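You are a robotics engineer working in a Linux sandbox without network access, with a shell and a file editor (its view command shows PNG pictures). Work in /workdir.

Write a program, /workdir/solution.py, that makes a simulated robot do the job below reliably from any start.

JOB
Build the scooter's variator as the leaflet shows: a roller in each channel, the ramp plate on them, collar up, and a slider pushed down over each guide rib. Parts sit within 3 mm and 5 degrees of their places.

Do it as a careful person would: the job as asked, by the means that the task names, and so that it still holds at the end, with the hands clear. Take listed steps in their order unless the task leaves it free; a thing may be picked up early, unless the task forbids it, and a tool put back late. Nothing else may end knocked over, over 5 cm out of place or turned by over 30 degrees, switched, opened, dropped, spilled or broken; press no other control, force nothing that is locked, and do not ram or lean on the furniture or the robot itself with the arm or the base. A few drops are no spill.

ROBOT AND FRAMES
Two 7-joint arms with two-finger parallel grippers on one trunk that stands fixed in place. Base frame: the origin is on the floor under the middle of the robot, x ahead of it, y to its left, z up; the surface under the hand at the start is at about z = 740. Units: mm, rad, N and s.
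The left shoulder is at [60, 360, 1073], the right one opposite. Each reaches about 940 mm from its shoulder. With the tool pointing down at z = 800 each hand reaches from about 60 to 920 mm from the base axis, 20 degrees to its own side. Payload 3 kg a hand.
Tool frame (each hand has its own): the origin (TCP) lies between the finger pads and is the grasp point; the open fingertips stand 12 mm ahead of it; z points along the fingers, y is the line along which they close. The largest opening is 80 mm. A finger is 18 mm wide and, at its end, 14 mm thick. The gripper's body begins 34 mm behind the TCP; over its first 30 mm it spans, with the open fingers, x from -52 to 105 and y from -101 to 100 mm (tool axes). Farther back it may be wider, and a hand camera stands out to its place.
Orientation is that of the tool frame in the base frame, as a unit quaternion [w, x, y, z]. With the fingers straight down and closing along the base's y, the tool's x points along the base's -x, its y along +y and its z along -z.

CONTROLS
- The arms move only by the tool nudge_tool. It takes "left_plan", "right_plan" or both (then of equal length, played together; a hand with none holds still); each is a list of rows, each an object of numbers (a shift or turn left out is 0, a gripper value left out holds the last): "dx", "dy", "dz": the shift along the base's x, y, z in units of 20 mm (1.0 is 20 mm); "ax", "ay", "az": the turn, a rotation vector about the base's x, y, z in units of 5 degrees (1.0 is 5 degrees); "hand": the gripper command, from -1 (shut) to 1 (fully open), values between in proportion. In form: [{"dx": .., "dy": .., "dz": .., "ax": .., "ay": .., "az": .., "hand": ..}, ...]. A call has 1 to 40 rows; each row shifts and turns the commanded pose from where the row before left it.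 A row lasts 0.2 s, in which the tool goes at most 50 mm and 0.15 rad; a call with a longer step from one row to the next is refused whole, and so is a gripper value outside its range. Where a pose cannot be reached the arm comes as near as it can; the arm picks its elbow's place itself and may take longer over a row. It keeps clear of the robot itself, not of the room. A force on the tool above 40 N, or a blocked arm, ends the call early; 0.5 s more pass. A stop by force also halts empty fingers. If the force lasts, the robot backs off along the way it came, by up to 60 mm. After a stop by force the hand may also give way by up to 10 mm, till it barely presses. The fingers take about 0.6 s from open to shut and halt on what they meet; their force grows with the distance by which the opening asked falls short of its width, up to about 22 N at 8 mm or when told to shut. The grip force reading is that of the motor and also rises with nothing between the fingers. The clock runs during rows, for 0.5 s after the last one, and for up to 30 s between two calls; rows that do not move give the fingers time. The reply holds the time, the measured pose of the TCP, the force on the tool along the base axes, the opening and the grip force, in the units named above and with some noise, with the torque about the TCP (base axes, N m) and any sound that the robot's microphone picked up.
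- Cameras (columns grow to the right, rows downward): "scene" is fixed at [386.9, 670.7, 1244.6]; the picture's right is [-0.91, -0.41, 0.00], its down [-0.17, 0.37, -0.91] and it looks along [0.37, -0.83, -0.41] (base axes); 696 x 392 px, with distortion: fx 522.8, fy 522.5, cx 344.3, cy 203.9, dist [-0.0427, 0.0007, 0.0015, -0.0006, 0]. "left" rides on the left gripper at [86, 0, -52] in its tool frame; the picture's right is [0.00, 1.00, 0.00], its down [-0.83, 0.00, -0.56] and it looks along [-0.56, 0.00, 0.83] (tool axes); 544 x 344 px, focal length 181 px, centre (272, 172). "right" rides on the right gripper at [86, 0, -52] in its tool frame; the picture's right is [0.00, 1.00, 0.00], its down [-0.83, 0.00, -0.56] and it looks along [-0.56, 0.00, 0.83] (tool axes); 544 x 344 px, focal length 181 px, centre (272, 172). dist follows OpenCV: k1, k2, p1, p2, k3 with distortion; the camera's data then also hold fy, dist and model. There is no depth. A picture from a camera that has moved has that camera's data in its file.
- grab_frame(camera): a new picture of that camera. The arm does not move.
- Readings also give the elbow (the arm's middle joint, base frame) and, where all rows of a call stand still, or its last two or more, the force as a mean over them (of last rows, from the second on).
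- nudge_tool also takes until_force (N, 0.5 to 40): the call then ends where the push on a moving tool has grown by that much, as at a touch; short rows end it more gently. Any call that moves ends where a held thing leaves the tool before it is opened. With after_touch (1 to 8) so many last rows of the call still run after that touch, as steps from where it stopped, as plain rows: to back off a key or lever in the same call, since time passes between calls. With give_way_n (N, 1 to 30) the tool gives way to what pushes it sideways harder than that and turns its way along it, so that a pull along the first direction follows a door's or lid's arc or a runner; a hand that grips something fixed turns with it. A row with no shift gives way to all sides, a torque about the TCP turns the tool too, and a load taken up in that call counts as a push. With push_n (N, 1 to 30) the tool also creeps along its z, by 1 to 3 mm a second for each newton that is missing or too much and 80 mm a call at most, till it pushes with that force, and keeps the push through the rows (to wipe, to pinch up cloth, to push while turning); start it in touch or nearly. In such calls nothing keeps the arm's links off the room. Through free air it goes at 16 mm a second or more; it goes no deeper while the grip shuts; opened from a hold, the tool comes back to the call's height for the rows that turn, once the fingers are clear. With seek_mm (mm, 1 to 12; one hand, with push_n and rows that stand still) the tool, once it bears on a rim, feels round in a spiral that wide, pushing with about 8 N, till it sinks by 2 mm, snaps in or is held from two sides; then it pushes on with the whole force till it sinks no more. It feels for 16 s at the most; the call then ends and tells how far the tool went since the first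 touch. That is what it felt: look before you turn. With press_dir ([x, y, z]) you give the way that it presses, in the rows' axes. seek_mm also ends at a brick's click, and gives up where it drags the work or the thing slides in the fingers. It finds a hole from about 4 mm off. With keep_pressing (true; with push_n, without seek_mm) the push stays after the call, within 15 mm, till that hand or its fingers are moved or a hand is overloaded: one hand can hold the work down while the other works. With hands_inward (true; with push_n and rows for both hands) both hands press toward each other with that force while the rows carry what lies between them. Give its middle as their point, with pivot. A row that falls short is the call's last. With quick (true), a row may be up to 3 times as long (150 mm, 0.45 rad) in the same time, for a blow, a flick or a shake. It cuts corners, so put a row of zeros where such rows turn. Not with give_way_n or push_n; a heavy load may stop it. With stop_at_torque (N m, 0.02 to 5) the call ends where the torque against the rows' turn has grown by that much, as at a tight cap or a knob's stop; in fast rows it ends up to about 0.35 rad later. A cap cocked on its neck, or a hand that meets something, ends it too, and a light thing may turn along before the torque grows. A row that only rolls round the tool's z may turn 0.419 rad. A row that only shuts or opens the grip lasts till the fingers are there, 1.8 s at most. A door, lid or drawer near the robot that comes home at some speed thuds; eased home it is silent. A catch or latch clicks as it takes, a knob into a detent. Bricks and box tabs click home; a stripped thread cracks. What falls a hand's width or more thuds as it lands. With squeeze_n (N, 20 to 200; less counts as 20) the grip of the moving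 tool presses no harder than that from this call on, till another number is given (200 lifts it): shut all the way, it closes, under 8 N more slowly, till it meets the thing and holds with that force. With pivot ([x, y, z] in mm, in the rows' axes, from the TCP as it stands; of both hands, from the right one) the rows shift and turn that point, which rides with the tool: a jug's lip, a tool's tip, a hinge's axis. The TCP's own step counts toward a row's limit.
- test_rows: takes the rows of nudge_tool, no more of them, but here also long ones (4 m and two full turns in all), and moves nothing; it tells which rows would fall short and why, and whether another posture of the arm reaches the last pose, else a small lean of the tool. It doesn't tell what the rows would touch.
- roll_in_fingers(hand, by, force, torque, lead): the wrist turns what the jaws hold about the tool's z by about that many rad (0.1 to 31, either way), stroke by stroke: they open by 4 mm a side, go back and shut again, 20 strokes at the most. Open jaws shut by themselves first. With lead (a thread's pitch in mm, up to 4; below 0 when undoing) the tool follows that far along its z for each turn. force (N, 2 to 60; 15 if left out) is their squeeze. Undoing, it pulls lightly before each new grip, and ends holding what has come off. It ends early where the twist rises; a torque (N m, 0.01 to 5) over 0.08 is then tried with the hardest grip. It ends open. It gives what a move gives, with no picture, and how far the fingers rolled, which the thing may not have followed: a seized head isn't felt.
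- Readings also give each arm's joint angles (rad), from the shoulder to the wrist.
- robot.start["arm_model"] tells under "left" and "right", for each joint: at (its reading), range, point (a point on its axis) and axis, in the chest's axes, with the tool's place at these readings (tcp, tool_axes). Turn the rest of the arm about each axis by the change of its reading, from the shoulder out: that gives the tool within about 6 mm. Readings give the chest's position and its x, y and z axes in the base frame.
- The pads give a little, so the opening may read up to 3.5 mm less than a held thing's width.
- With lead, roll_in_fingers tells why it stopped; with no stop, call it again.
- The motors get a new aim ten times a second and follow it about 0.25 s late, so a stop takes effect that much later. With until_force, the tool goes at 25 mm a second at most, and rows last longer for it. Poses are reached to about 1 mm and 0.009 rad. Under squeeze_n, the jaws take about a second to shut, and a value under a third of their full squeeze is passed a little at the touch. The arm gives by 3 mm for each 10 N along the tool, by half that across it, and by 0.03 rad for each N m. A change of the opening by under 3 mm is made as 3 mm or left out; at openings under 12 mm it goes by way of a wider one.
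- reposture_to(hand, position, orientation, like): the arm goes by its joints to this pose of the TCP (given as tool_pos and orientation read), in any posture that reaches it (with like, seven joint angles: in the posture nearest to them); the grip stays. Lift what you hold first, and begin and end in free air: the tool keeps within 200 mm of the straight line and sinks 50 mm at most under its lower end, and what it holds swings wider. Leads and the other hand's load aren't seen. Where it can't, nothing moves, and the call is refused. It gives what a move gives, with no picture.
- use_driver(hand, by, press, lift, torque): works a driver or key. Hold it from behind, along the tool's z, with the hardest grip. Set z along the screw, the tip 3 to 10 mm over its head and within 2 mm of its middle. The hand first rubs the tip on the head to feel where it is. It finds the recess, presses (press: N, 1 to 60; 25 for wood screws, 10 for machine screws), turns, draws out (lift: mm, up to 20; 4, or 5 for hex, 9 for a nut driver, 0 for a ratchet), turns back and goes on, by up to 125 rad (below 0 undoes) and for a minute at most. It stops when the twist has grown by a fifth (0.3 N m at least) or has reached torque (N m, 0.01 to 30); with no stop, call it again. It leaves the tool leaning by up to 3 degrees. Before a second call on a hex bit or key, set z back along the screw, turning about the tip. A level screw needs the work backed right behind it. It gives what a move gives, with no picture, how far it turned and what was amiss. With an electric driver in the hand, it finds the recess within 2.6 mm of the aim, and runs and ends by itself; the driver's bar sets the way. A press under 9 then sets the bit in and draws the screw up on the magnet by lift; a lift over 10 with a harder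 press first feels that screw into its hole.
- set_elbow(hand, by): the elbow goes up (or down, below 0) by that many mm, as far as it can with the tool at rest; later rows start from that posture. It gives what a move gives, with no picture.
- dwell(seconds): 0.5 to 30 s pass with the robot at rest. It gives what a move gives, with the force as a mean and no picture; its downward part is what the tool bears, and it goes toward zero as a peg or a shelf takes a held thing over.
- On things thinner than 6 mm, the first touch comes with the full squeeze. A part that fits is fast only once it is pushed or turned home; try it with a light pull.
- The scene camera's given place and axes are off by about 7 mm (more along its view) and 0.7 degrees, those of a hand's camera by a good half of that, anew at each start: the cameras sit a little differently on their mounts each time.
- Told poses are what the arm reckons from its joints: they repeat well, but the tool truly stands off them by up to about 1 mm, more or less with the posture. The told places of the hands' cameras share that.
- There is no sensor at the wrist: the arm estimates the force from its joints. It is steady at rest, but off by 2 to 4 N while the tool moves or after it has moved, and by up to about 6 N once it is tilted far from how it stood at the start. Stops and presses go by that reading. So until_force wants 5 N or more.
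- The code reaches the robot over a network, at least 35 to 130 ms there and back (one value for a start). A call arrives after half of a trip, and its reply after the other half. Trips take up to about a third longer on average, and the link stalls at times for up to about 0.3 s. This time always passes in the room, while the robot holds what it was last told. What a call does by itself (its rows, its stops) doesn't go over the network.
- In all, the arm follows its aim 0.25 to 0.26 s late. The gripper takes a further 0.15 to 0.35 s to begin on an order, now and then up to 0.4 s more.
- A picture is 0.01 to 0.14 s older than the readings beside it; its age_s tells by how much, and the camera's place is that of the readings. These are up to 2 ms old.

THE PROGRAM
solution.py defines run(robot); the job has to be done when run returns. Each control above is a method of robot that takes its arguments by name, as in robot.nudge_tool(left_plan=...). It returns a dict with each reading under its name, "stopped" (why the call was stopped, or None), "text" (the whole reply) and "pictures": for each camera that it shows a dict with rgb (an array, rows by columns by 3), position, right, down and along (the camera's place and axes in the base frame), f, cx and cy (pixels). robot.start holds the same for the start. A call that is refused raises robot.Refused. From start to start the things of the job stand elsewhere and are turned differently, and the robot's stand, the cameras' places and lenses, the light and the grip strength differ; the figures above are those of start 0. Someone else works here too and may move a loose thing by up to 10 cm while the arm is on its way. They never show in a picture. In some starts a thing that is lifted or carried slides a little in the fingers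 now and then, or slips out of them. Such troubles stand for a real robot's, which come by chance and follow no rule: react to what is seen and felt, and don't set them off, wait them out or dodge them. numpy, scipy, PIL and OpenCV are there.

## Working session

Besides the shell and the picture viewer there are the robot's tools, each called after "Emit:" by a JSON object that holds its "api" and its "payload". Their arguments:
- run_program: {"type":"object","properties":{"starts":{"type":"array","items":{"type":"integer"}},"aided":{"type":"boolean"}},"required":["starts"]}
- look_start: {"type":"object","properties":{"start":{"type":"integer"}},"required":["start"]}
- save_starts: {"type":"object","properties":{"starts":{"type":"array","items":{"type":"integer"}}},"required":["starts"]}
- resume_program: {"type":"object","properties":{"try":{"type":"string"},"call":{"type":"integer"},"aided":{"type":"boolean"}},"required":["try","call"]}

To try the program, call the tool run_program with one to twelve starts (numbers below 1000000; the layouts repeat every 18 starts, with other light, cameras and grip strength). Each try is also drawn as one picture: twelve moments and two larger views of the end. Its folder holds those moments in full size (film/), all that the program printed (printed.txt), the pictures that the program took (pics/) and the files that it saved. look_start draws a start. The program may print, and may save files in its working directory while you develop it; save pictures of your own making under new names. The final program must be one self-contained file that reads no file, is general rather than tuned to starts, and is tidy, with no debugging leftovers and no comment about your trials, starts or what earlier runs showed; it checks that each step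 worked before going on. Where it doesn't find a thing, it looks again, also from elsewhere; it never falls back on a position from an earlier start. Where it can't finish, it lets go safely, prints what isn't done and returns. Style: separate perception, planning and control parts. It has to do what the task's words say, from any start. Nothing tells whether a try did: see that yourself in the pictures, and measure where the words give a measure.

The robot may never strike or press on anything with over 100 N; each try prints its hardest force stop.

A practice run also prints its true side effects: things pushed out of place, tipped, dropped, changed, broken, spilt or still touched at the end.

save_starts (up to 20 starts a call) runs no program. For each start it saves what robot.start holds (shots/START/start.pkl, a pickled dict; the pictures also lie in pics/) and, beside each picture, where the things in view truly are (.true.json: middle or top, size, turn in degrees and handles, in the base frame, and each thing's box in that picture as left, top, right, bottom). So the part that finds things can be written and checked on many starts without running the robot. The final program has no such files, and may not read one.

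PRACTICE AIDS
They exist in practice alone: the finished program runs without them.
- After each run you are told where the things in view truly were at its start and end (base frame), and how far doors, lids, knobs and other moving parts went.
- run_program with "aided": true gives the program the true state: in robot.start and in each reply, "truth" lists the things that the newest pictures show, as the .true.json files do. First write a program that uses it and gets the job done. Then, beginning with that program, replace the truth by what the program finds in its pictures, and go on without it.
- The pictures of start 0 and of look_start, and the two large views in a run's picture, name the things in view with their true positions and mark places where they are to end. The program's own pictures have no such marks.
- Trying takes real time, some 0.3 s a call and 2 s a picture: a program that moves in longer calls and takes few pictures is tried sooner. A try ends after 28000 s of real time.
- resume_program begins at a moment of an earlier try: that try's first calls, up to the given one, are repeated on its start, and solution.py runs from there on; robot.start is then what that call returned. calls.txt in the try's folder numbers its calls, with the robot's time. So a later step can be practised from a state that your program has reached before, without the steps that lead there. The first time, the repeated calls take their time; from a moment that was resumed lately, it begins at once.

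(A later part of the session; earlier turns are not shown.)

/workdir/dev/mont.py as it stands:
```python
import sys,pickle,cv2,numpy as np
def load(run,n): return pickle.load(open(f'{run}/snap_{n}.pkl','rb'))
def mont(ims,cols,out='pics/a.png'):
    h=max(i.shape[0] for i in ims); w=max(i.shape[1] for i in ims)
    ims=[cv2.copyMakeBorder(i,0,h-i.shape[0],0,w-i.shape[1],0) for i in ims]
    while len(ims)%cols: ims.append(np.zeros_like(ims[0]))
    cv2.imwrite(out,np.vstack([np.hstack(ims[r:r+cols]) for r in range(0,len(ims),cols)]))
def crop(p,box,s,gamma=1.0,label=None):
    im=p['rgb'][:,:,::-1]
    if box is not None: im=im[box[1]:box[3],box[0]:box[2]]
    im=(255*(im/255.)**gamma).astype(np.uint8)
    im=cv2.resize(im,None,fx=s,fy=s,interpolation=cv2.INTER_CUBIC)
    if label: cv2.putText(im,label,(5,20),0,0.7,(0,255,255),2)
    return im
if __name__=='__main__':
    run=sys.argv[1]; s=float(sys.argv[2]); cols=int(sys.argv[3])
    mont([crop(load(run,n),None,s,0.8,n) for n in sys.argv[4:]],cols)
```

```bash
cd /workdir; cat src/55_routes* src/70_control*
```

```text
# --------------------------------------------------------------------------------------
# Planning: grasps, and the routes that take a part to its seat
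# --------------------------------------------------------------------------------------

def pad_cover(tool, face):
    """The area of a face, given as points of 1 mm2 each, that lies under the pad."""
    x, _, z = apply(inverse(tool), face).T
    return np.sum((np.abs(x) < 8.5) & (z < FINGERTIP - 0.3) & (z > -6) & (np.abs(x) + z < 17.7))


def face_points(half_width, half_height, round_off=False):
    x, z = np.meshgrid(np.arange(0.5 - half_width, half_width), np.arange(0.5 - half_height, half_height))
    points = np.stack([x, 0 * x, z], -1).reshape(-1, 3)
    return points[np.hypot(x, z).ravel() < half_width] if round_off else points


def grasps_across(width, frame, face, angles, depths, offsets=(0,)):
    """Grasps that close along the y of frame, turned about it; face is what the pads press on, in that frame."""
    for angle, depth, offset in itertools.product(angles, depths, offsets):
        tool = turn("y", angle) @ tool_pose((offset, 0, FINGERTIP - depth), 0)
        cover = pad_cover(tool, face)
        if cover >= min(38, 0.7 * len(face)):
            for end in (0, 180):
                yield frame @ tool @ turn("z", end), width, 150 / cover + abs(offset) / 10


class Grasps:
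    """The ways to hold a part: the tool's poses in its frame, the widths, and how poor each hold is."""

    def __init__(self, likenesses, seating, *others):
        self.likenesses = np.array(likenesses)      # the turns that leave the part looking the same
        seating = list(seating)
        self.tools, self.widths, self.costs = map(np.array, zip(*itertools.chain(seating, *others)))
        self.seating = np.arange(len(self.tools)) < len(seating)


AROUND = np.arange(0, 360, 7.5)
GRASPS = {
    "roller": Grasps([turn("z", end) @ turn("y", angle) for end in (0, 180) for angle in range(0, 360, 5)],
                     grasps_across(ROLLER_LENGTH, np.eye(4), face_points(8.5, 8.5, round_off=True), [0],
                                   (-4, -3, -2, -1, 0, 1), (0, -3.5, 3.5, -5, 5, -6.5, 6.5)),
                     grasps_across(2 * ROLLER_RADIUS, turn("z", 90), face_points(7, 3), AROUND, (3, 6))),
    "plate": Grasps([turn("z", angle) for angle in (0, 120, 240)],
                    (grasp for heading in range(0, 180, 15) for grasp in grasps_across(
                        2 * COLLAR_RADIUS, shift(z=9.5) @ turn("z", heading), face_points(5, 5),
                        np.arange(-24, 25, 6), (1, 3.5)))),
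    "slider": Grasps([np.eye(4)],
                     grasps_across(17, shift(z=4.25), face_points(6, 4), AROUND, (0.5, 2, 3.2, 5.5, 8), (0, -4, 4)),
                     grasps_across(12, shift(z=4.25) @ turn("z", 90), face_points(8.5, 4), AROUND, (0.5, 3, 5.5, 8)),
                     grasps_across(17, shift(1.7) @ turn("x", 90), face_points(4, 4), AROUND, (3, 5), (0, -4.5, 4.5)))}

# Where the fingers may leave a part, in the frame of its seat, and at what cost: a roller falls the last bit.
RELEASES = {"roller": [(shift(1.2, 0, 6), 0), (shift(1.2, 0, 7), 0.6), (shift(1.2, 0, 8.2), 2)],
            "plate": [(np.eye(4), 0)], "slider": [(shift(z=0.5), 0)]}
ROOM_TO_REST = {"roller": 32, "plate": 52, "slider": 32}
LEG_COST, EASY_LEG, LEAST_ROOM = 3.0, 14.0, 0.8
BITES, MOST_TRIED = (-2, 1, 3, 5, 8, 12), 40000


def crowding(tools, width, terrain):
    """How tight it is for the hand at these poses; infinite where it does not fit."""
    room = terrain.room_for_hand(tools, width, width + FINGER_PLAY)
    costs = np.where(room > LEAST_ROOM, np.maximum(0, 2 - room) / 2, np.inf)
    free = np.isfinite(costs)
    costs[free] += terrain.room_for_hand(tools[free], width, width + FINGER_PLAY, 3) < LEAST_ROOM
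    return costs


class Access:
    """What each grasp of a part at one pose costs each arm."""

    def __init__(self, kind, pose, terrain, seat=None, extra=0.0):
        grasps = GRASPS[kind]
        self.pose, self.seat = pose, seat
        tools = (pose @ grasps.likenesses)[:, None] @ grasps.tools
        lean = np.abs(lean_of(tools))
        level = (np.abs(tools[..., 2, 1]) < 0.1) & (lean < 53) & (grasps.seating | (seat is None))
        costs = np.full((len(SIDES),) + level.shape, np.inf)
        costs[:, level] = [posture_cost(side, tools[level]) for side in SIDES]
        for width in np.unique(grasps.widths):
            chosen = np.isfinite(costs.min(0)) & (grasps.widths == width)
            costs[:, chosen] += crowding(tools[chosen], width, terrain)
        costs += extra + lean / 30 + (lean / 25) ** 2
        self.costs, self.turns = costs.min(1), grasps.likenesses[costs.argmin(1)]


@dataclass
class Leg:
    """One carry: which arm takes the part how, and where it puts it."""
    part: Part
    side: str
    width: float
    turn: np.ndarray        # the likeness of the part, where it lies, that the grasp refers to
    grasp: np.ndarray       # the tool in the frame of that likeness
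    target: np.ndarray      # the pose of that likeness when it is let go
    seat: int               # the number of the seat, or None for a stop on the way
    cost: float
    aside: float = 0.0      # how far the open hand stands off the part, along the closing line
    way_out: tuple = (0.0, 0.0, 0.0)    # the level move from the picking pose to where the hand can rise

    @property
    def opening(self):
        return min(WIDEST, self.width + FINGER_PLAY + 2 * abs(self.aside))

    @property
    def picking_pose(self):
        return self.part.pose @ self.turn @ self.grasp @ shift(y=self.aside)


def cheapest_leg(part, source, targets, onward=0.0):
    """The best carry to one of the targets, after each of which the onward cost is still to pay."""
    grasps = GRASPS[part.kind]
    totals = np.array([target.costs for target in targets]) + np.reshape(onward, (-1, 1, 1)) + source.costs + grasps.costs
    number, side, grasp = np.unravel_index(totals.argmin(), totals.shape)
    target = targets[number]
    return Leg(part, SIDES[side], grasps.widths[grasp], source.turns[side, grasp], grasps.tools[grasp],
               target.pose @ target.turns[side, grasp], target.seat, totals.min() + LEG_COST)


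def free_spots(scene, terrain, room, inset=22):
    """Places this far in from the board's near edge that have this much room around them."""
    spots = apply(scene.board, box_corners(np.linspace(-240, 240, 13), [inset - BOARD_SIZE[1] / 2], [0]))
    return sorted(spots[terrain.height(spots, room) < scene.board[2, 3] + 1], key=lambda spot: abs(spot[1]))


def stopping_poses(part, scene, terrain):
    """Where a part can be set down to be taken anew, and at what cost: near the board's edge, or on a cradle."""
    spots = free_spots(scene, terrain, ROOM_TO_REST[part.kind])[:4]
    if part.kind == "roller":
        return [(pose, 0) for pose in scene.free_cradles()] + [
            (shift(*spot) @ turn("z", yaw) @ ROLLER_RESTS[0], 3) for spot in spots for yaw in range(0, 180, 30)]
    rests = SLIDER_RESTS[:5] if part.kind == "slider" else [np.eye(4)]
    return [(shift(*spot) @ turn("z", yaw) @ rest, 0) for spot in spots for rest in rests for yaw in range(0, 360, 30)]


def relayed_leg(part, source, seats, scene):
    """The first carry of the best route that sets the part down on the way, up to three times."""
    terrain = scene.terrain(part)
    stops = [Access(part.kind, pose, terrain, None, extra) for pose, extra in stopping_poses(part, scene, terrain)]
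    if not stops:
        return None
    table, finish = np.array([stop.costs for stop in stops]), np.min([seat.costs for seat in seats], 0)
    for _ in range(3):
        onward = (table + finish + GRASPS[part.kind].costs).min((1, 2)) + LEG_COST
        finish = np.minimum(finish, (table + onward[:, None, None]).min(0))
    return cheapest_leg(part, source, stops, onward)


def nips(part):
    """Tool poses from all sides, aslant too, whose fingertips just reach the part; and its widths there."""
    solids = SHAPES[part.kind].corners[:1 if part.kind == "plate" else None]
    bulk = np.vstack([skin_points(apply(part.pose, corners), 3) for corners in solids])
    angles = box_corners(range(0, 360, 3), np.arange(-48, 49, 1.5), range(-12, 13, 3))
    tools = np.tile(np.eye(4), (len(angles), 1, 1))
    tools[:, :3, :3] = Rotation.from_euler("ZYX", angles, degrees=True).as_matrix() * [-1, 1, -1]
    a, b = (bulk[(tools[:, :3, :3] @ [0, 4.5 * s, 1] @ bulk.T).argmin(1), None] @ tools[:, :3, :3] for s in (-1, 1))
    across = tools[:, :3, 1] @ bulk.T
    origins = np.c_[(a + b)[..., 0] / 2, (across.min(1) + across.max(1)) / 2, np.maximum(a, b)[..., 2] - FINGERTIP]
    tools[:, :3, 3] = np.einsum("nij,nj->ni", tools[:, :3, :3], origins)
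    shifts = [(np.abs(a - b)[:, 0, 0] / 2 + abs(x) < 6.5, shift(x)) for x in (-5, -2.5, 0, 2.5, 5)]
    return (np.concatenate([tools[fits] @ offset for fits, offset in shifts]),
            np.concatenate([np.ptp(across, axis=1)[fits] for fits, _ in shifts]))


def way_from_eaves(points, pulley):
    """The level move, away from the pulley, after which none of these points is under its eaves."""
    offsets = points - pulley[:3, 3]
    depth = PULLEY_RADIUS + 2 - np.hypot(*offsets[offsets[:, 2] < EAVES_HEIGHT, :2].T).min(initial=np.inf)
    return max(depth, 0) * unit(offsets.mean(0) * [1, 1, 0])


def way_out(leg, scene, hollow, solid):
    """The shortest level move, across the closing line, that frees hand and part from under the pulley's eaves."""
    tool, lift = leg.picking_pose, shift(z=3)
    way = unit(np.cross(tool[:3, 1], UP))
    way *= np.copysign(1, way @ (tool - scene.pulley)[:3, 3])
    poses = np.array([shift(*(length * way)) @ tool for length in range(0, 61, 6)])
    hand = np.vstack([HAND_BODY, *finger_points(round(leg.opening), round(leg.opening))])
    load = load_points(leg.part.kind, inverse(leg.grasp))
    passable = (hollow.room_under(poses, hand, 0) > -0.5) & (hollow.room_under(lift @ poses, load, 0) > 0)
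    passable[0] = True
    free = solid.room_under(lift @ poses, np.vstack([hand, load]), 0) > -(3 * scene.in_pulley(leg.part))
    ends = np.nonzero(free & np.logical_and.accumulate(passable))[0]
    return None if not len(ends) else way * (6 * ends[0] + 4 * (ends[0] > 0))


def tight_holds(part, scene):
    """The best holds, with scant margins, on a part that none of the usual grasps reaches.

    Where only one finger gets near, the hand stands aside and sweeps the part in as it shuts. The bite
    is how far the fingertips pass the part's widest points; a poor one may only upset the part.
    """
    whole, rest = (HollowTerrain(scene.things(without), scene.ground, scene.pulley) for without in (None, part))
    solid = scene.terrain(part)
    centred, widths = nips(part)
    off_centre = np.abs(np.sum((part.middle - centred[:, :3, 3]) * centred[:, :3, 0], 1))
    flaws = (widths / 6 + off_centre / 6 + 5 * np.abs(centred[:, 2, 1]) + np.abs(lean_of(centred)) / 40
             + np.random.uniform(0, 0.6, len(centred)))
    for opening, way in itertools.product((round(widths.min()) + 12, 46, 62, WIDEST), (-1, 1)):
        asides = way * (opening - FINGER_PLAY + 1 - widths) / 2
        fingers, swept = np.vstack(finger_points(opening, opening)), finger_points(round(widths.min()), opening)[0]
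        tried = np.random.permutation(np.nonzero(way * asides > 0)[0])
        for bite in BITES:
            tools = centred[tried]
            tools[:, :3, 3] += asides[tried, None] * tools[:, :3, 1] + bite * tools[:, :3, 2]
            spares = np.array([np.where(np.abs(twist_of(side, tools)) < TWIST_RANGE, spare_reach(side, tools), 0)
                               for side in SIDES])
            margins = spares.max(0, initial=0)
            margins[np.nonzero(margins > 1)[0][MOST_TRIED:]] = 0
            for terrain, points, radius, grace in ((rest, HAND_BODY[::25], 2, 0), (whole, fingers[::25], 0, 1.5),
                                                   (rest, HAND_BODY[::5], 2, 0), (whole, fingers[::4], 0, 1.5),
                                                   (rest, swept[::9], 1, 2)):
                left = margins > 1
                margins[left] = np.minimum(margins[left], terrain.room_under(tools[left], points, radius) + grace)
            costs = np.maximum(0, 5 - margins) + 8 * np.exp(-bite / 4) + np.abs(asides[tried]) / 20 + flaws[tried]
            for i in np.nonzero(margins > 1)[0][np.argsort(costs[margins > 1])[:8]]:
                leg = Leg(part, SIDES[spares[:, i].argmax()], widths[tried[i]], np.eye(4),
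                          inverse(part.pose) @ centred[tried[i]] @ shift(z=bite), None, None, costs[i], asides[tried[i]])
                leg.way_out = way_out(leg, scene, rest, solid)
                if leg.way_out is not None and spare_reach(leg.side, shift(*leg.way_out) @ tools[i]) > 1:
                    yield leg
            tried = tried[margins > 1]


def first_fetching_leg(parts, scene):
    """A carry that takes one of these parts out of a tight spot and sets it down in the open."""
    for part in parts:
        terrain = scene.terrain(part)
        depth = part.pose[2, 3] - apply(part.pose, np.vstack(SHAPES[part.kind].corners))[:, 2].min()
        places = [place for inset in (75, 50, 22) for place in free_spots(scene, terrain, ROOM_TO_REST[part.kind], inset)]
        for leg in sorted(tight_holds(part, scene), key=lambda leg: leg.cost):
            for place in places:
                leg.target = moved_to(part.pose, place + depth * UP)
                tools = (leg.target @ leg.grasp)[None]
                if (np.isfinite(posture_cost(leg.side, tools))
                        and terrain.room_for_hand(tools, leg.width, leg.width + FINGER_PLAY, 2) > 0):
                    return leg
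    raise Setback(f"there is no way to take hold of the {parts[0].kind}")


def seat_accesses(kind, number, scene, terrain):
    return [Access(kind, scene.pulley @ SEATS[kind][number] @ release, terrain, number, extra)
            for release, extra in RELEASES[kind]]


def cost_if_last(leg, source, scene):
    """What that carry would cost with all the other seats filled."""
    kind = leg.part.kind
    others = [(SHAPES[kind], scene.pulley @ seat) for number, seat in enumerate(SEATS[kind]) if number != leg.seat]
    return cheapest_leg(leg.part, source, seat_accesses(kind, leg.seat, scene, Terrain(others, scene.terrain()))).cost


def plan_leg(kind, scene):
    """The next carry. Parts and seats are paired off, and the pair that can least wait goes first."""
    fallen = sorted(filter(scene.in_pulley, scene.loose), key=lambda part: -part.middle[2])
    if fallen:
        return first_fetching_leg(fallen, scene)
    parts, terrain = scene.parts(kind), scene.terrain()
    sources = [Access(kind, part.pose, scene.terrain(part)) for part in parts]
    seats = [seat_accesses(kind, number, scene, terrain) for number in scene.free_seats(kind)]
    direct = [[cheapest_leg(part, source, seat) for seat in seats] for part, source in zip(parts, sources)]
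    pairs = zip(*linear_sum_assignment([[min(leg.cost, 2 * EASY_LEG) for leg in legs] for legs in direct]))
    easy = [(direct[i][j], sources[i]) for i, j in pairs if direct[i][j].cost < EASY_LEG]
    if easy:
        return max(easy, key=lambda pair: (cost_if_last(*pair, scene), pair[0].cost))[0]
    for part, source, own in zip(parts, sources, direct):
        best = min(filter(None, own + [relayed_leg(part, source, sum(seats, []), scene)]), key=lambda leg: leg.cost)
        if np.isfinite(best.cost):
            return best
    return first_fetching_leg(parts, scene)


# --------------------------------------------------------------------------------------
# Control
# --------------------------------------------------------------------------------------

ROW_KEYS, MOST_ROWS, ROW_TURN = ("dx", "dy", "dz", "ax", "ay", "az"), 40, 0.14
EMPTY_STEP, LOADED_STEP, LEAST_GAP = 35.0, 20.0, 4.0
EASY_POSTURE = [0.0, -0.5, 0.0, 2.6, 0.0, 1.05, 0.0]


@dataclass
class Load:
    kind: str
    held: np.ndarray        # its pose in the tool frame
    home: np.ndarray        # a pose in which it can be set down


class Arm:
    """One arm with its gripper and its camera."""

    def __init__(self, robot, side):
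        self.robot, self.side, self.readings = robot, side, robot.start
        self.aim, self.mount, self.load = self.pose, NOMINAL_MOUNT, None

    @property
    def pose(self):
        w, x, y, z = self.readings[f"{self.side}_orientation"]
        pose = shift(*self.readings[f"{self.side}_tool_pos"])
        pose[:3, :3] = Rotation.from_quat([x, y, z, w]).as_matrix()
        return pose

    @property
    def gap(self):
        return self.readings[f"{self.side}_finger_gap"]

    @property
    def winding(self):
        """How far the upper arm has rolled from its easy posture, in rad; this can grow from move to move."""
        return abs(self.readings[f"{self.side}_joint angles"][2])

    def unwind(self):
        with contextlib.suppress(self.robot.Refused):
            self.readings = self.robot.reposture_to(hand=self.side, position=self.readings[f"{self.side}_tool_pos"],
                                                    orientation=self.readings[f"{self.side}_orientation"],
                                                    like=EASY_POSTURE)
        self.aim = self.pose

    def rows_through(self, poses, step):
        """Rows that lead through these poses and halt at the last, which becomes the aim."""
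        rows = []
        for pose in poses:
            slide, spin = pose[:3, 3] - self.aim[:3, 3], rotation_between(self.aim, pose)
            count = int(max(np.linalg.norm(slide) / step, np.linalg.norm(spin) / ROW_TURN)) + 1
            rows += [dict(zip(ROW_KEYS, np.r_[slide / 20, np.degrees(spin) / 5] / count)) for _ in range(count)]
            self.aim = pose
        return rows + [{}]

    def play(self, rows, **options):
        """Plays the rows, and tells why they were stopped if they were."""
        for first in range(0, len(rows), MOST_ROWS):
            try:
                self.readings = self.robot.nudge_tool(**{f"{self.side}_plan": rows[first:first + MOST_ROWS]}, **options)
            except self.robot.Refused as refusal:
                self.aim = self.pose
                raise Setback(f"the {self.side} arm refused: {refusal}") from None
            stopped = self.readings["stopped"]
            if self.load and (self.gap < LEAST_GAP or "left the tool" in str(stopped)):
                self.aim, lost, self.load = self.pose, self.load, None
                raise Setback(f"the {lost.kind} slipped out of the fingers")
            if stopped:
                self.aim = self.pose
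                return stopped
        return None

    def move(self, *poses, step=6.0, **options):
        return self.play(self.rows_through(poses, step), **options)

    def follow(self, path, goal, gap=None, tolerance=3.0):
        """Goes up to the path, sets the opening, goes along the path, and comes down gently to the goal."""
        self.aim = self.pose
        rows = self.rows_through(path[:1], 20.0)
        if gap is not None and abs(gap - self.gap) > 2:
            rows += [{"hand": float(gap / 40 - 1)}, {}]
        stopped = self.play(rows + self.rows_through(path[1:], LOADED_STEP if self.load else EMPTY_STEP))
        for _ in range(2):
            if not stopped and not self.is_at(goal, 2.0):
                self.aim = self.pose
                stopped = self.move(goal, until_force=10)
        self.aim = self.pose
        if stopped or not self.is_at(goal, tolerance):
            raise Setback(f"the {self.side} arm did not get there ({stopped or 'out of reach'})")

    def is_at(self, goal, tolerance):
        return (np.linalg.norm((self.pose - goal)[:3, 3]) < tolerance
                and np.linalg.norm(rotation_between(self.pose, goal)) < tolerance / 100)

    def rise(self, height, step=6.0, **options):
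        return self.move(shift(z=height) @ self.aim, step=step, **options)

    def settle_at(self, goal, tolerance):
        """Comes to the goal, and hunts about it till it is that exact along the closing line."""
        bias = np.zeros(3)
        for wander in (0, 0, 0.6, -0.6, 0.3, -0.9, 0.9, -0.3):
            stopped = self.move(shift(*(bias + wander * unit(goal[:3, 0] * [1, 1, 0]))) @ goal, until_force=8)
            if stopped or not self.is_at(goal, 4.0):
                raise Setback(f"the {self.side} hand was held up ({stopped or 'out of reach'})")
            miss = (goal - self.pose)[:3, 3]
            if abs(miss @ goal[:3, 1]) <= tolerance and np.linalg.norm(miss) < 1.3:
                break
            bias = np.clip(bias + 0.6 * miss, -2, 2)
        self.aim = shift(*-miss) @ goal

    def shut(self):
        self.play([{"hand": -1.0}, {}, {}])

    def release(self):
        """Opens the fingers by just enough to free what they hold."""
        self.load = None
        self.play([{"hand": min((self.gap + FINGER_PLAY + 0.5) / 40 - 1, 1.0)}, {}, {}])

    def look(self):
        self.readings = self.robot.dwell(seconds=0.5)
        picture = self.robot.grab_frame(camera=self.side)["pictures"][self.side]
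        axes = np.eye(4)
        axes[:3, :3] = Rotation.from_matrix(np.transpose([picture[k] for k in ("right", "down", "along")])).as_matrix()
        return View(picture, moved_to(axes @ inverse(NOMINAL_MOUNT), self.pose[:3, 3]), self.gap, self.mount,
                    self.side)
```

```bash
cd /workdir; cat src/80_job*; cat dev/hook.py dev/hook2.py dev/hook3.py
```

```text
# --------------------------------------------------------------------------------------
# The job
# --------------------------------------------------------------------------------------

PARKED = {"left": tool_pose((440, 300, 1060), 0), "right": tool_pose((440, -300, 1060), 0)}
UNSEEN_BENCH = [block(box_corners((500, 1300), (-800, 800), (700, 850)))]
SURVEY_SHIFTS = ((0, 0), (-25, 70), (15, -70))
HOVER, ROUGHLY = 25.0, 20.0
MOST_SETBACKS, MOST_IN_A_ROW, MOST_CARRIES = 30, 8, 70
PRESS_DEPTH, WIGGLE_RADII = 4.5, (0, 1.2, 1.2, 2.2, 1.2, 1.2, 0)


class Job:
    def __init__(self, robot):
        self.arms = {side: Arm(robot, side) for side in SIDES}
        self.scene, self.surveys, self.carries = None, 0, 0

    # Getting about

    def terrain(self):
        return self.scene.terrain() if self.scene else Terrain(UNSEEN_BENCH)

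    def park(self, arm):
        goal = PARKED[arm.side]
        if apart(arm.aim[:3, 3], goal[:3, 3]) > ROUGHLY:
            arm.follow(plan_path(arm.side, arm.aim, goal, self.terrain(), [arm.gap]), goal, tolerance=ROUGHLY)
        if arm.winding > 0.5:
            arm.unwind()

    def travel(self, arm, goal, gap=None, **options):
        """Takes one hand to the goal, with the other out of the way."""
        for other in self.arms.values():
            if other is not arm or (arm.winding > 1.2 and not arm.load):
                self.park(other)
        load = load_points(arm.load.kind, arm.load.held) if arm.load else None
        path = plan_path(arm.side, arm.aim, goal, self.terrain(), [arm.gap, gap or arm.gap], load)
        arm.follow(path, goal, gap, **options)

    def look_from(self, side, tool):
        self.travel(self.arms[side], tool, WIDEST, tolerance=ROUGHLY)
        return self.arms[side].look()

    def busy_side(self):
        return max(SIDES, key=lambda side: self.arms[side].aim[0, 3])

    # Taking stock

    def survey(self, board):
        """Views of the whole board from in front and from behind, taken from other places each time."""
        dx, dy = SURVEY_SHIFTS[self.surveys % len(SURVEY_SHIFTS)]
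        self.surveys += 1
        stations = [(board[0, 3] + x + dx, board[1, 3] + y + dy, roll, lean)
                    for x, roll, lean, ys in ((-110, 0, -20, (-190, 0, 190)), (86, 180, -25, (190, 0, -190))) for y in ys]
        return [self.look_from(side, camera_pose((x, y, board[2, 3] + 196), roll, lean))
                for side in sorted(SIDES, key=lambda side: side != self.busy_side())
                for x, y, roll, lean in stations if (y >= 0) == (side == "left")]

    def explore(self):
        """Finds the work place, and how the cameras sit on the hands."""
        dx, dy = SURVEY_SHIFTS[self.surveys % len(SURVEY_SHIFTS)]
        views = [self.look_from(side, camera_pose((600 + dx, y + dy, 1060), 0, -15)) for side, y in zip(SIDES, (150, -150))]
        try:
            views += self.survey(find_board(views))
        except Setback:
            self.surveys += 1
            raise
        for arm in self.arms.values():
            own = [view for view in views if view.side == arm.side]
            arm.mount, support = calibrate_mount(own)
            if support < LEAST_SUPPORT:
                raise Setback(f"the {arm.side} camera does not show the fingers")
            for view in own:
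                view.mount = arm.mount
        self.scene = Scene(views)
        return views

    def inspect(self):
        """Looks into the pulley from above, from both sides of its post, and checks the seats."""
        scene, side, views = self.scene, self.busy_side(), []
        for offset in (-28, 28) if side == "right" else (28, -28):
            eye = scene.pulley[:3, 3] + (0, offset, RIM_TOP + 105)
            views.append(self.look_from(side, plan_top_view(side, self.arms[side].aim, eye, scene.terrain(), WIDEST)))
        scene.check_seats(views)
        return views

    def examine(self):
        """Looks closely at the parts that are known only roughly; those that are not there are forgotten."""
        scene = self.scene
        while rough := [part for part in scene.loose if not part.exact]:
            part = min(rough, key=lambda part: apart(part.pose[:3, 3], self.arms[self.busy_side()].aim[:3, 3]))
            side, tools = plan_looks(part.middle, scene.terrain(), scene.things(part),
                                     {side: arm.aim for side, arm in self.arms.items()}, WIDEST)
            views = [self.look_from(side, tool) for tool in tools]
            if not (views and scene.refine(part, views)):
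                scene.loose.remove(part)
            for other in rough:
                if views and other is not part and scene.shown_closely(other, views):
                    scene.refine(other, views)

    def take_stock(self):
        """Finds all the parts; if some are missing, it looks again from elsewhere."""
        for _ in SURVEY_SHIFTS:
            from_above = self.inspect() if self.scene else None
            views = self.survey(self.scene.board) if self.scene else self.explore()
            self.scene.find_loose(views)
            self.examine()
            for kind in filter(self.scene.missing, LOOKS):
                from_above = from_above or self.inspect()
                self.scene.find_fallen(kind, from_above)
            if not any(map(self.scene.missing, SEATS)):
                return

    # Handling

    def pick(self, arm, leg):
        """Comes down beside or over the part, takes it, and lifts it."""
        part, way_out = leg.part, shift(*leg.way_out)
        part.exact = False
        self.travel(arm, shift(z=HOVER) @ way_out @ leg.picking_pose, leg.opening)
        if not self.scene.confirm(part, arm.look()):
            raise Setback(f"the {part.kind} is no longer where it was")
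        arm.settle_at(shift(z=14) @ way_out @ leg.picking_pose, 0.5)
        if arm.rise(-14, step=3, until_force=8):
            raise Setback(f"the hand touched something on its way down to the {part.kind}")
        entry = arm.aim
        try:
            if any(leg.way_out) and arm.move(inverse(way_out) @ entry, step=3, until_force=8):
                raise Setback(f"the hand touched something on its way in to the {part.kind}")
            self.grip(arm, leg)
        finally:
            if any(leg.way_out):
                arm.move(shift(z=2) @ entry, step=3)
        self.lift(arm, 15)

    def lift(self, arm, height):
        """Lifts the load; if it is stuck, or takes the pulley along, it is lowered again and let go."""
        kind = arm.load.kind
        slide = way_from_eaves(apply(arm.pose, load_points(kind, arm.load.held)), self.scene.pulley)
        if slide.any():
            arm.move(shift(*slide + 2 * UP) @ arm.aim, step=3, until_force=10)
        start = arm.pose
        over_pulley = self.scene.in_pulley(Part(kind, start @ arm.load.held))
        if arm.rise(height, step=3, until_force=7) or (over_pulley and not self.sight_pulley(arm)):
            arm.move(start, step=2, until_force=12)
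            arm.release()
            raise Setback(f"the {kind} is stuck")

    def sight_pulley(self, arm):
        """Looks past the load at the pulley, and tells whether it shows as it should."""
        view = arm.look()
        return self.scene.refit_pulley([view], [(SHAPES[arm.load.kind], view.tool @ arm.load.held)])

    def grip(self, arm, leg):
        part = leg.part
        arm.shut()
        if arm.gap < LEAST_GAP or (leg.seat is not None and abs(arm.gap - leg.width) > 2.5):
            arm.release()
            raise Setback(f"the fingers did not get hold of the {part.kind}")
        held = inverse(leg.grasp)
        held[[0, 2], 3] = (inverse(arm.pose) @ part.pose)[[0, 2], 3]
        arm.load = Load(part.kind, held, leg.target if leg.seat is None else part.pose @ leg.turn)
        self.scene.loose.remove(part)

    def aim_at_seat(self, arm, leg, height):
        """Brings the part over its seat and looks; gives the tool's pose for any offset of the part from there."""
        scene, kind, held = self.scene, arm.load.kind, arm.load.held
        seat = SEATS[kind][leg.seat]
        tool = inverse(scene.pulley @ seat) @ leg.target @ inverse(held)
        self.travel(arm, shift(z=height) @ scene.pulley @ seat @ tool)
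        if not self.sight_pulley(arm):
            raise Setback("the pulley does not show as it should")
        return lambda outward=0.0, up=0.0: scene.pulley @ seat @ shift(outward, 0, up) @ tool

    def seat_roller(self, arm, leg):
        over = self.aim_at_seat(arm, leg, 14)
        arm.settle_at(over(up=5), 0.25)
        if arm.rise(-5, step=1, until_force=8):
            raise Setback("the roller did not enter its channel")

    def seat_plate(self, arm, leg):
        over = self.aim_at_seat(arm, leg, 45)
        arm.settle_at(over(up=18), 0.4)
        if not arm.rise(-14, step=2, until_force=8):
            arm.rise(-8, step=0.7, until_force=6)
        if not self.work_down(arm, over(), 2.5):
            raise Setback("the plate did not go down onto the rollers")

    def seat_slider(self, arm, leg):
        """The slider comes down a little inside of the rib, moves out onto it, and is pushed home."""
        over = self.aim_at_seat(arm, leg, 35)
        arm.settle_at(over(-2.5, 22), 0.4)
        if arm.rise(-11, step=1.5, until_force=8):
            raise Setback("the slider did not go over its rib")
        arm.move(shift(*(over(2.4) - over())[:3, 3]) @ arm.aim, step=1)
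        arm.rise(-15, step=1, until_force=12)
        if not self.work_down(arm, over(), 1.0):
            raise Setback("the slider did not go down its rib")

    def work_down(self, arm, home, tolerance):
        """Presses the part down; where it catches short of home, the hand circles a little. Tells if it got there."""
        def at_height(z):
            return moved_to(arm.aim, [*arm.aim[:2, 3], z])

        for radius in WIGGLE_RADII:
            before = arm.pose[2, 3]
            pressing = at_height(before - PRESS_DEPTH)
            circle = ring_points(radius, 0, 9, 0, 359) if radius and before > home[2, 3] + tolerance else []
            arm.move(pressing, *(shift(*offset) @ pressing for offset in circle), pressing, step=1)
            if is_home := before - PRESS_DEPTH / 2 < arm.pose[2, 3] < home[2, 3] + tolerance:
                break
        arm.move(at_height(arm.pose[2, 3]))
        return is_home

    def set_down(self, arm):
        """Puts the load on its resting place and lets go."""
        load = arm.load
        goal = shift(z=0.3) @ load.home @ inverse(load.held)
        self.travel(arm, shift(z=15) @ goal)
        arm.settle_at(shift(z=8) @ goal, 0.5)
        arm.rise(-8, step=1, until_force=6)
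        self.scene.loose.append(Part(load.kind, load.home))
        arm.release()
        arm.rise(30)

    def carry(self, leg):
        arm, kind = self.arms[leg.side], leg.part.kind
        self.pick(arm, leg)
        if leg.seat is None:
            self.set_down(arm)
            return
        {"roller": self.seat_roller, "plate": self.seat_plate, "slider": self.seat_slider}[kind](arm, leg)
        arm.release()
        arm.rise(30)
        if not self.scene.check_seat(kind, leg.seat, [arm.look()]):
            self.inspect()
            if (kind, leg.seat) not in self.scene.seated:
                raise Setback(f"the {kind} does not sit in its place")

    def withdraw(self, arm):
        """Frees a hand after a setback: what it holds goes back, or else down onto whatever is under it."""
        with contextlib.suppress(Setback):
            if arm.load:
                arm.rise(3, step=1)
                self.lift(arm, 22)
                self.set_down(arm)
        if arm.load:
            arm.load = None
            arm.move(moved_to(arm.pose, np.append(arm.pose[:2, 3], BENCH_HEIGHT)), step=4, until_force=6)
            arm.release()
        if arm.aim[2, 3] < BENCH_HEIGHT + 110:
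            arm.rise(25, step=3)

    # The whole

    def assemble(self):
        """Carries part after part, in the leaflet's order, and looks over each stage before the next."""
        self.take_stock()
        scene = self.scene
        while kind := next(iter(self.undone()), None):
            self.carries += 1
            if self.carries > MOST_CARRIES or not scene.parts(kind):
                raise Setback(f"no {kind} is to be had")
            leg = plan_leg(kind, scene)
            self.carry(leg)
            self.examine()
            if leg.seat is None and scene.missing(kind):
                self.take_stock()
            elif scene.in_pulley(leg.part) or not scene.free_seats(kind):
                self.inspect()

    def undone(self):
        """For each kind of part, how many are not in their places."""
        counts = {kind: len(self.scene.free_seats(kind) if self.scene else SEATS[kind]) for kind in SEATS}
        return {kind: count for kind, count in counts.items() if count}

    def work(self):
        """Builds, and begins anew from what it sees after each setback, as long as that leads somewhere."""
        left = []
        while len(left) < MOST_SETBACKS and (len(left) < MOST_IN_A_ROW or left[-1] < left[-MOST_IN_A_ROW]):
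            try:
                return self.assemble()
            except Setback as setback:
                print(f"Setback: {setback}.")
                left.append(sum(self.undone().values()))
            for arm in self.arms.values():
                with contextlib.suppress(Setback):
                    self.withdraw(arm)


def run(robot):
    job = Job(robot)
    job.work()
    for arm in job.arms.values():
        with contextlib.suppress(Setback):
            job.park(arm)
    undone = ", ".join(f"{count} of {len(SEATS[kind])} {kind}(s)" for kind, count in job.undone().items())
    print(f"Not done; these are not in their places: {undone}." if undone else "The variator is built.")


# ---- development only ----
import pickle, time, re, warnings
warnings.simplefilter("ignore")
def desc(T):
    return np.round(T[:3,3],1).tolist(),np.round(Rotation.from_matrix(T[:3,:3]).as_euler('ZYX',degrees=True),1).tolist()
class Spy:
    def __init__(s, robot):
        s._r = robot; s.start = robot.start; s.Refused = robot.Refused; s.n = 0; s.log = open('trace.txt', 'w'); s.truth = {}
    def __getattr__(s, name):
        f = getattr(s._r, name)
        def call(**kw):
            r = f(**kw); s.n += 1
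            if name in ('nudge_tool',):
                for side in SIDES:
                    if side + '_plan' in kw:
                        rows = kw[side + '_plan']
                        d = [round(20 * sum(q.get(k, 0) for q in rows), 1) for k in ('dx', 'dy', 'dz')]
                        hand = [round((q['hand'] + 1) * 40, 1) for q in rows if 'hand' in q]
                        extra = [l for l in r['text'].split('\n') if not re.match(r'(time|left|right|chest|stopped|stops)[ _:]', l)]
                        s.log.write(f"  #{s.n} t{r['time']} {side[0]} n{len(rows)} d{[float(x) for x in d]} {hand or ''} { {k: v for k, v in kw.items() if 'plan' not in k} or ''} -> {r[side + '_tool_pos']} F{r[side + '_ft_force']} gap {r[side + '_finger_gap']} {r[side + '_finger_force']} j3 {r[side + '_joint angles'][2]:.1f} {(r['stopped'] or '').split(';')[0]} {extra or ''}\n")
            if name == 'reposture_to': s.log.write(f"** reposture #{s.n} {kw['hand']} {r[kw['hand'] + '_joint angles']} {r['stopped']}\n")
            if name == 'test_rows': s.log.write(f"  #{s.n} test {r['text'][:200]}\n")
            if r.get('truth') and name == 'grab_frame': s.truth = r['truth']
            s.log.flush()
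            return r
        return call
SPY = [None]
def note(*a):
    SPY[0].log.write(' '.join(str(x) for x in a) + '\n'); SPY[0].log.flush()
_look = Arm.look
def _spy_look(self):
    v = _look(self)
    n = SPY[0].n
    pickle.dump(dict(png=cv2.imencode('.png', v.rgb)[1], f=v.focal, cx=v.centre[0], cy=v.centre[1], tool=v.tool, gap=v.gap, mount=v.mount, side=self.side, truth=SPY[0].truth), open(f'view_{n:03d}.pkl', 'wb'))
    note(f'  #{n} look', self.side, np.round(v.tool[:3,3],1), 'roll %.0f lean %.0f' % (yaw_of(v.tool @ turn('y',180)), lean_of(v.tool)), 'gap', self.gap)
    return v
Arm.look = _spy_look


def _wrap(owner,name,fmt):
    f=getattr(owner,name) if owner else globals()[name]
    def g(*a,**k):
        t=time.process_time()
        try: r=f(*a,**k)
        except Setback as e:
            note('!!',name,e); raise
        dt=time.process_time()-t
        m=fmt(r,*a,**k)
        if m: note(name,m,'(%.1fs)'%dt if dt>1.5 else '')
        return r
    if owner: setattr(owner,name,g)
    else: globals()[name]=g
def _state(sc): 
    return dict(board=sc.board,pulley=sc.pulley,loose=[(p.kind,p.pose,p.exact) for p in sc.loose],seated=sc.seated,stands=[('c' if s is CRADLE else s.corners[0],p) for s,p in sc.stands])
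_pl=plan_leg
def plan_leg(kind,sc):
    pickle.dump(_state(sc),open(f'state_{SPY[0].n:03d}.pkl','wb')); return _pl(kind,sc)
def _leg(l,kind,sc):
    return f'=== {kind} {l.side} w{l.width:.0f} aside {l.aside:.0f} from {desc(l.part.pose)} seat {l.seat} cost {l.cost:.1f} lean {lean_of(l.picking_pose):.0f}->{lean_of(l.target@l.grasp):.0f} target {np.round(l.target[:3,3])} way {np.round(l.way_out)}'
_wrap(None,'plan_leg',_leg)
_wrap(None,'calibrate_mount',lambda r,v:f'{desc(inverse(NOMINAL_MOUNT)@r[0])} {r[1]:.2f}')
_wrap(Scene,'find_loose',lambda r,s,*v:str([(p.kind[0],np.round(p.pose[:3,3]).astype(int).tolist(),int(p.exact)) for p in s.loose]))
_wrap(Scene,'refine',lambda r,s,p,v:f'{p.kind} {r} {desc(p.pose)}')
_br=Scene.bears_out
def _bo(s,k,fit,views):
    r=_br(s,k,fit,views); note('   bears_out',k,r,'sup %.2f'%fit.support,desc(fit.pose)); return r
Scene.bears_out=_bo
_fit=fit_shape; LASTFIT=[None]
def fit_shape(*a,**k):
    LASTFIT[0]=_fit(*a,**k); return LASTFIT[0]
_wrap(Scene,'refit_pulley',lambda r,s,*a:f'{r} {desc(s.pulley)} sup {LASTFIT[0].support:.2f}')
_wrap(Scene,'fit_in_seat',lambda r,s,k,n,v:f'{k} {n} {desc(inverse(s.pulley@SEATS[k][n])@r[0].pose)} sup {r[0].support:.2f} len {r[0].length:.0f} col {r[1]:.2f}')
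_wrap(Job,'grip',lambda r,s,arm,leg:f'found {desc(leg.part.pose)} held {desc(arm.load.held)} plan {desc(inverse(leg.grasp))[0]}')
def _aim(r,s,arm,leg,h):
    v=LAST[0]; k=leg.part.kind; held=arm.load.held
    f=fit_shape(SHAPES[k],v.tool@held,[v],(2,.3,2,2,6,2),frame=v.tool)
    pickle.dump(dict(held=held,kind=k,seat=leg.seat,**_state(s.scene)),open(f'held_{SPY[0].n:03d}.pkl','wb'))
    return f'in hand {desc(inverse(v.tool)@f.pose@inverse(held)@shift(*held[:3,3]))} vs {desc(held)[0]} sup {f.support:.2f}'
_wrap(Job,'aim_at_seat',_aim)
_wrap(Job,'work_down',lambda r,s,arm,home,t:f'{r} {(arm.pose-home)[:3,3].round(1)}')
_wrap(Scene,'confirm',lambda r,s,p,v:f'{r} {desc(p.pose)} sup {LASTFIT[0].support:.2f}')
for _n in ('assemble','inspect','take_stock'): _wrap(Job,_n,lambda r,*a:'done')
LAST=[None]
_wrap(Arm,'look',lambda r,s:LAST.__setitem__(0,r))
_wrap(Scene,'find_fallen',lambda r,s,k,v:f'{k} {[desc(p.pose) for p in s.loose if s.in_pulley(p)]}')
MOST_IN_A_ROW=5
_run=run
def run(robot):
    SPY[0]=Spy(robot); t=time.time()
    _run(SPY[0])
    print('calls',SPY[0].n,'real %.0f'%(time.time()-t),'cpu %.0f'%time.process_time())


# ---- development only: lets parts fall on purpose, to practise the recovery ----
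_follow=Arm.follow
JOB=[None]
_init=Job.__init__
def _jinit(s,r): _init(s,r); JOB[0]=s
Job.__init__=_jinit
SEATING=[False]
_aim2=Job.aim_at_seat
def _daim(s,*a):
    SEATING[0]=True
    try: return _aim2(s,*a)
    finally: SEATING[0]=False
Job.aim_at_seat=_daim
def _dfollow(self,path,goal,gap=None,**k):
    if self.load and SEATING[0] and DROPS.get(self.load.kind):
        k=self.load.kind; d=DROPS[k].pop(0)
        if d is None: return _follow(self,path,goal,gap)
        self.aim=self.pose
        rows=self.rows_through(path[:1],20.0); p=self.aim[:3,3].copy()
        more=self.rows_through(path[1:],LOADED_STEP)
        at=p+20*np.cumsum([[r.get(a,0) for a in ('dx','dy','dz')] for r in more],0)
        i=int(np.abs(np.hypot(*(at-goal[:3,3])[:,:2].T)-d).argmin())
        more=more[:i+1]+[{},dict(hand=float((self.gap+8)/40-1)),{},{}]; self.load=None
        self.play(rows+more+[{}]); self.aim=self.pose
        note('** dropped',k,'about',np.round(at[i]))
        raise Setback('dropped on purpose')
    return _follow(self,path,goal,gap,**k)
Arm.follow=_dfollow
def _truth(r,s):
    return 'truth '+str([(t['name'].split()[-1 if 'roller' not in t['name'] else 0][0],[int(x) for x in t['centre']]) for t in SPY[0].truth if 'centre' in t and 'variator' not in t['name']])+' loose '+str([(p.kind[0],np.round(p.pose[:3,3]).astype(int).tolist()) for p in s.scene.loose])+' seated '+str(len(s.scene.seated))
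_wrap(Job,'take_stock',_truth)
_assemble=Job.assemble
def _dassemble(s):
    try: return _assemble(s)
    except Setback as e:
        if 'to be had' in str(e) or 'no way' in str(e): print('gave up:',e); return
        raise
Job.assemble=_dassemble
_fp=find_pulley
def find_pulley(overview,board):
    try: return _fp(overview,board)
    except Setback:
        place=apply(board,(0,25,0))
        guesses=[shift(*place)@turn('z',yaw) for yaw in range(0,120,8)]
        fits=[fit_shape(PULLEY,g,overview.views,(3,3,2,FIXED,FIXED,5),(5,4,3,2,1.5),[(PLATE,g@SEATS['plate'][0])]) for g in guesses]
        return max(fits,key=lambda f:f.support).pose
_explore=Job.explore
def _dexplore(s):
    v=_explore(s); s.inspect()
    if ('plate',0) in s.scene.seated:
        for n in range(6): s.scene.seated['roller',n]=ROLLER_SEATS[n]
    return v
Job.explore=_dexplore
```

```bash
cd /workdir; cat dev/lib.py dev/sub.py dev/tr.sh dev/sum.sh; cat dev/t24.py | head -60; ls runs | tail -12
```

```text
import os; os.environ["OMP_NUM_THREADS"]=os.environ["OPENBLAS_NUM_THREADS"]="1"
import glob,pickle,os,sys,json
_src=''.join(open(f).read() for f in sorted(glob.glob('/workdir/src/[0-8]*.py')))
open('/tmp/_all.py','w').write(_src)
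exec(compile(_src,'/tmp/_all.py','exec'))
from mont import mont
def oldview(run,n,mount=None):
    p=pickle.load(open(f'/workdir/runs/{run}/snap_{n}.pkl','rb'))
    C=np.eye(4); C[:3,:3]=Rotation.from_matrix(np.stack([p['right'],p['down'],p['along']],1)).as_matrix()
    T=moved_to(C@inverse(NOMINAL_MOUNT),p['pose'][0])
    return View(p,T,p['gap'],NOMINAL_MOUNT if mount is None else mount)
def show(view,things=(),box=None,s=3,gamma=.7,pad=15,label=None,blockers=(),size=None):
    pts=[seen_edges(view,sh,po,blockers if sh is not view.fingers else None)[1] for sh,po in things]
    al=np.vstack(pts) if pts else np.zeros((0,2))
    if box is None: box=np.r_[np.maximum(al.min(0)-pad,0),al.max(0)+pad].astype(int) if len(al) else [0,0,544,344]
    box=np.array(box)
    im=view.rgb[box[1]:box[3],box[0]:box[2],::-1]
    if size: s=size/max(im.shape[:2])
    im=cv2.resize((255*(im/255.)**gamma).astype(np.uint8),None,fx=s,fy=s,interpolation=cv2.INTER_CUBIC)
    for a in al: cv2.circle(im,tuple(((a-box[:2])*s).astype(int)),1,(0,0,255),-1)
    if label: cv2.putText(im,str(label),(3,14),0,0.5,(0,255,255),1)
    return im
def ortho(view,c,half,s,gamma=0.7,U=(0,-1,0),V=(-1,0,0),grid=5):
    n=int(2*half*s); g=(np.arange(n)+.5)/s-half
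    X=np.array(c,float)+g[None,:,None]*np.array(U)+g[:,None,None]*np.array(V)
    im=sample(view.rgb[:,:,::-1].copy(),view.project(X),cv2.INTER_CUBIC)
    im=(255*(im/255.)**gamma).astype(np.uint8)
    for a in np.arange(-(half//grid)*grid,half+1,grid):
        for b in np.arange(-(half//grid)*grid,half+1,grid):
            cv2.circle(im,(int((a+half)*s),int((b+half)*s)),1,(0,0,255),-1)
    return im
def desc(T):
    return np.round(T[:3,3],2).tolist(),np.round(Rotation.from_matrix(T[:3,:3]).as_euler('ZYX',degrees=True),1).tolist()
def rundir(r):
    a=str(r).split('_')
    return glob.glob(f'/workdir/runs/{int(a[0]):03d}_start'+(a[1] if len(a)>1 else '*'))[0]
def lv(r,n,mount=None):
    p=pickle.load(open(f'{rundir(r)}/view_{int(n):03d}.pkl','rb'))
    p['rgb']=cv2.imdecode(p['png'],1)
    v=View(p,p['tool'],p['gap'],p['mount'] if mount is None else mount); v.side=p['side']; v.truth=p['truth']; v.n=int(n)
    return v
def ids(r): return sorted(int(f[-7:-4]) if f[-8]=='_' else int(f[-8:-4]) for f in glob.glob(f'{rundir(r)}/view_*.pkl'))
def survey_dir(s): return f"{10 if s in (5,8) else 11 if s<10 else 12}_{s}"
def load_survey(s):
    r=survey_dir(s); truth,mounts=pickle.load(open(rundir(r)+'/state.pkl','rb'))
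    V=[lv(r,n) for n in ids(r)]
    for v in V: v.mount=mounts[v.side]
    yp=max(t['centre'][1] for t in truth if 'roller' in t['name'])-205
    return V[:8],V[8:],truth,yp
def state(r,n):
    """the scene of a run at a plan"""
    I=ids(r); V=[lv(r,i) for i in I[:8]]; M={}
    for i in I[8:]:
        v=lv(r,i); M.setdefault(v.side,v.mount)
        if len(M)==2: break
    for v in V: v.mount=M.get(v.side,v.mount)
    sc=Scene(V); st=pickle.load(open(f'{rundir(r)}/state_{n:03d}.pkl','rb'))
    sc.pulley=st['pulley']; sc.seated=st['seated']; sc.loose=[Part(*p) for p in st['loose']]
    sc.stands=[(CRADLE,p) if isinstance(s,str) else block(s,p) for s,p in st['stands']]
    return sc
def holds(part,sc,k=2):
    import time
    t=time.time(); H=sorted(tight_holds(part,sc),key=lambda l:l.cost); print(part.kind,desc(part.pose),len(H),'%.1fs'%(time.time()-t),flush=True)
    for l in H[:k]:
        T=l.picking_pose
        print('   ',l.side,'cost %.1f w %.1f aside %.1f'%(l.cost,l.width,l.aside),np.round(Rotation.from_matrix(T[:3,:3]*[-1,1,-1]).as_euler('ZYX',degrees=True)),apply(inverse(T),part.pose[:3,3]).round(1),'spare %.1f'%(spare_reach(l.side,T)),l.way_out.round(),flush=True)
    return H
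def sub(p,a,b,cnt=1):
    p='/workdir/'+p
    s=open(p).read(); assert a in s,(p,a); open(p,'w').write(s.replace(a,b,cnt))
def between(p,a,b,new):
    p='/workdir/'+p
    s=open(p).read(); i=s.index(a); j=s.index(b,i) if b else len(s); open(p,'w').write(s[:i]+new+s[j:])
#!/bin/bash
# short trace of a run: no plain moves, looks or empty-seat fits
grep -v "^  #.* look \|fit_in_seat.*col 0.00\|^inspect\|^calibrate" /workdir/runs/$1*/trace.txt | awk '!/^  #/ || /stopped|hand/' | cut -c1-${2:-250}
#!/bin/bash
# very short trace of a run
for d in /workdir/runs/$1*; do echo "## $d"; cat $d/printed.txt | cut -c1-200; grep "^plan_leg\|^!!\|^\*\*\|^work_down\|^find_fallen\|^refine.*False\|^refit_pulley False\|^confirm False\|stopped" $d/trace.txt | grep -v "^!! assemble" | sed 's/plan_leg === //; s/-0\.0/0/g; s/, 0\.0/, 0/g; s/aside 0 //; s/way \[[-0. ]*\]//; s/the force on the tool changed by as much as was asked//' | cut -c1-${2:-190}; done
from lib import *
import re
def pulley_at(r,n):
    """pulley pose that the run believed at view n (first refit logged after it, or the last before)"""
    L=open(rundir(r)+'/trace.txt').read().split('\n'); last=None; cur=0
    for l in L:
        m=re.match(r'  #(\d+) ',l)
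        if m: cur=int(m.group(1))
        if cur>n: break
        m=re.match(r'refit_pulley \w+ \((\[.*?\]), (\[.*?\])\)',l)
        if m: last=shift(*eval(m.group(1)))@turn('z',eval(m.group(2))[0])
    return last
def prev(r,n): I=ids(r); return I[I.index(n)-1]
if __name__=='__main__':
    ims=[]
    for r,n,k in (('22_23',269,0),('22_23',276,0),('22_23',374,0),('22_23',415,2),('22_23',321,0),('22_29',259,2),('22_29',450,0),('22_29',266,1),('22_34',226,1),('22_34',226,0),('22_28',233,0),('22_29',286,1)):
        P=pulley_at(r,n)
        for m in ((prev(r,n),n)):
            v=lv(r,m); c=v.project((P@SLIDER_SEATS[k])[:3,3]+[0,0,4]).astype(int)
            box=np.clip([c[0]-30,c[1]-30,c[0]+30,c[1]+30],0,999)
            ims.append(show(v,[],box,4,label=f'{r[3:]} {m} s{k}',gamma=.7))
    mont(ims,6,'/tmp/a.png')
022_start29
022_start34
023_start28
024_start28
025_start28
026_start28
027_start28
028_start28
029_start13
029_start17
029_start7
029_start8
```

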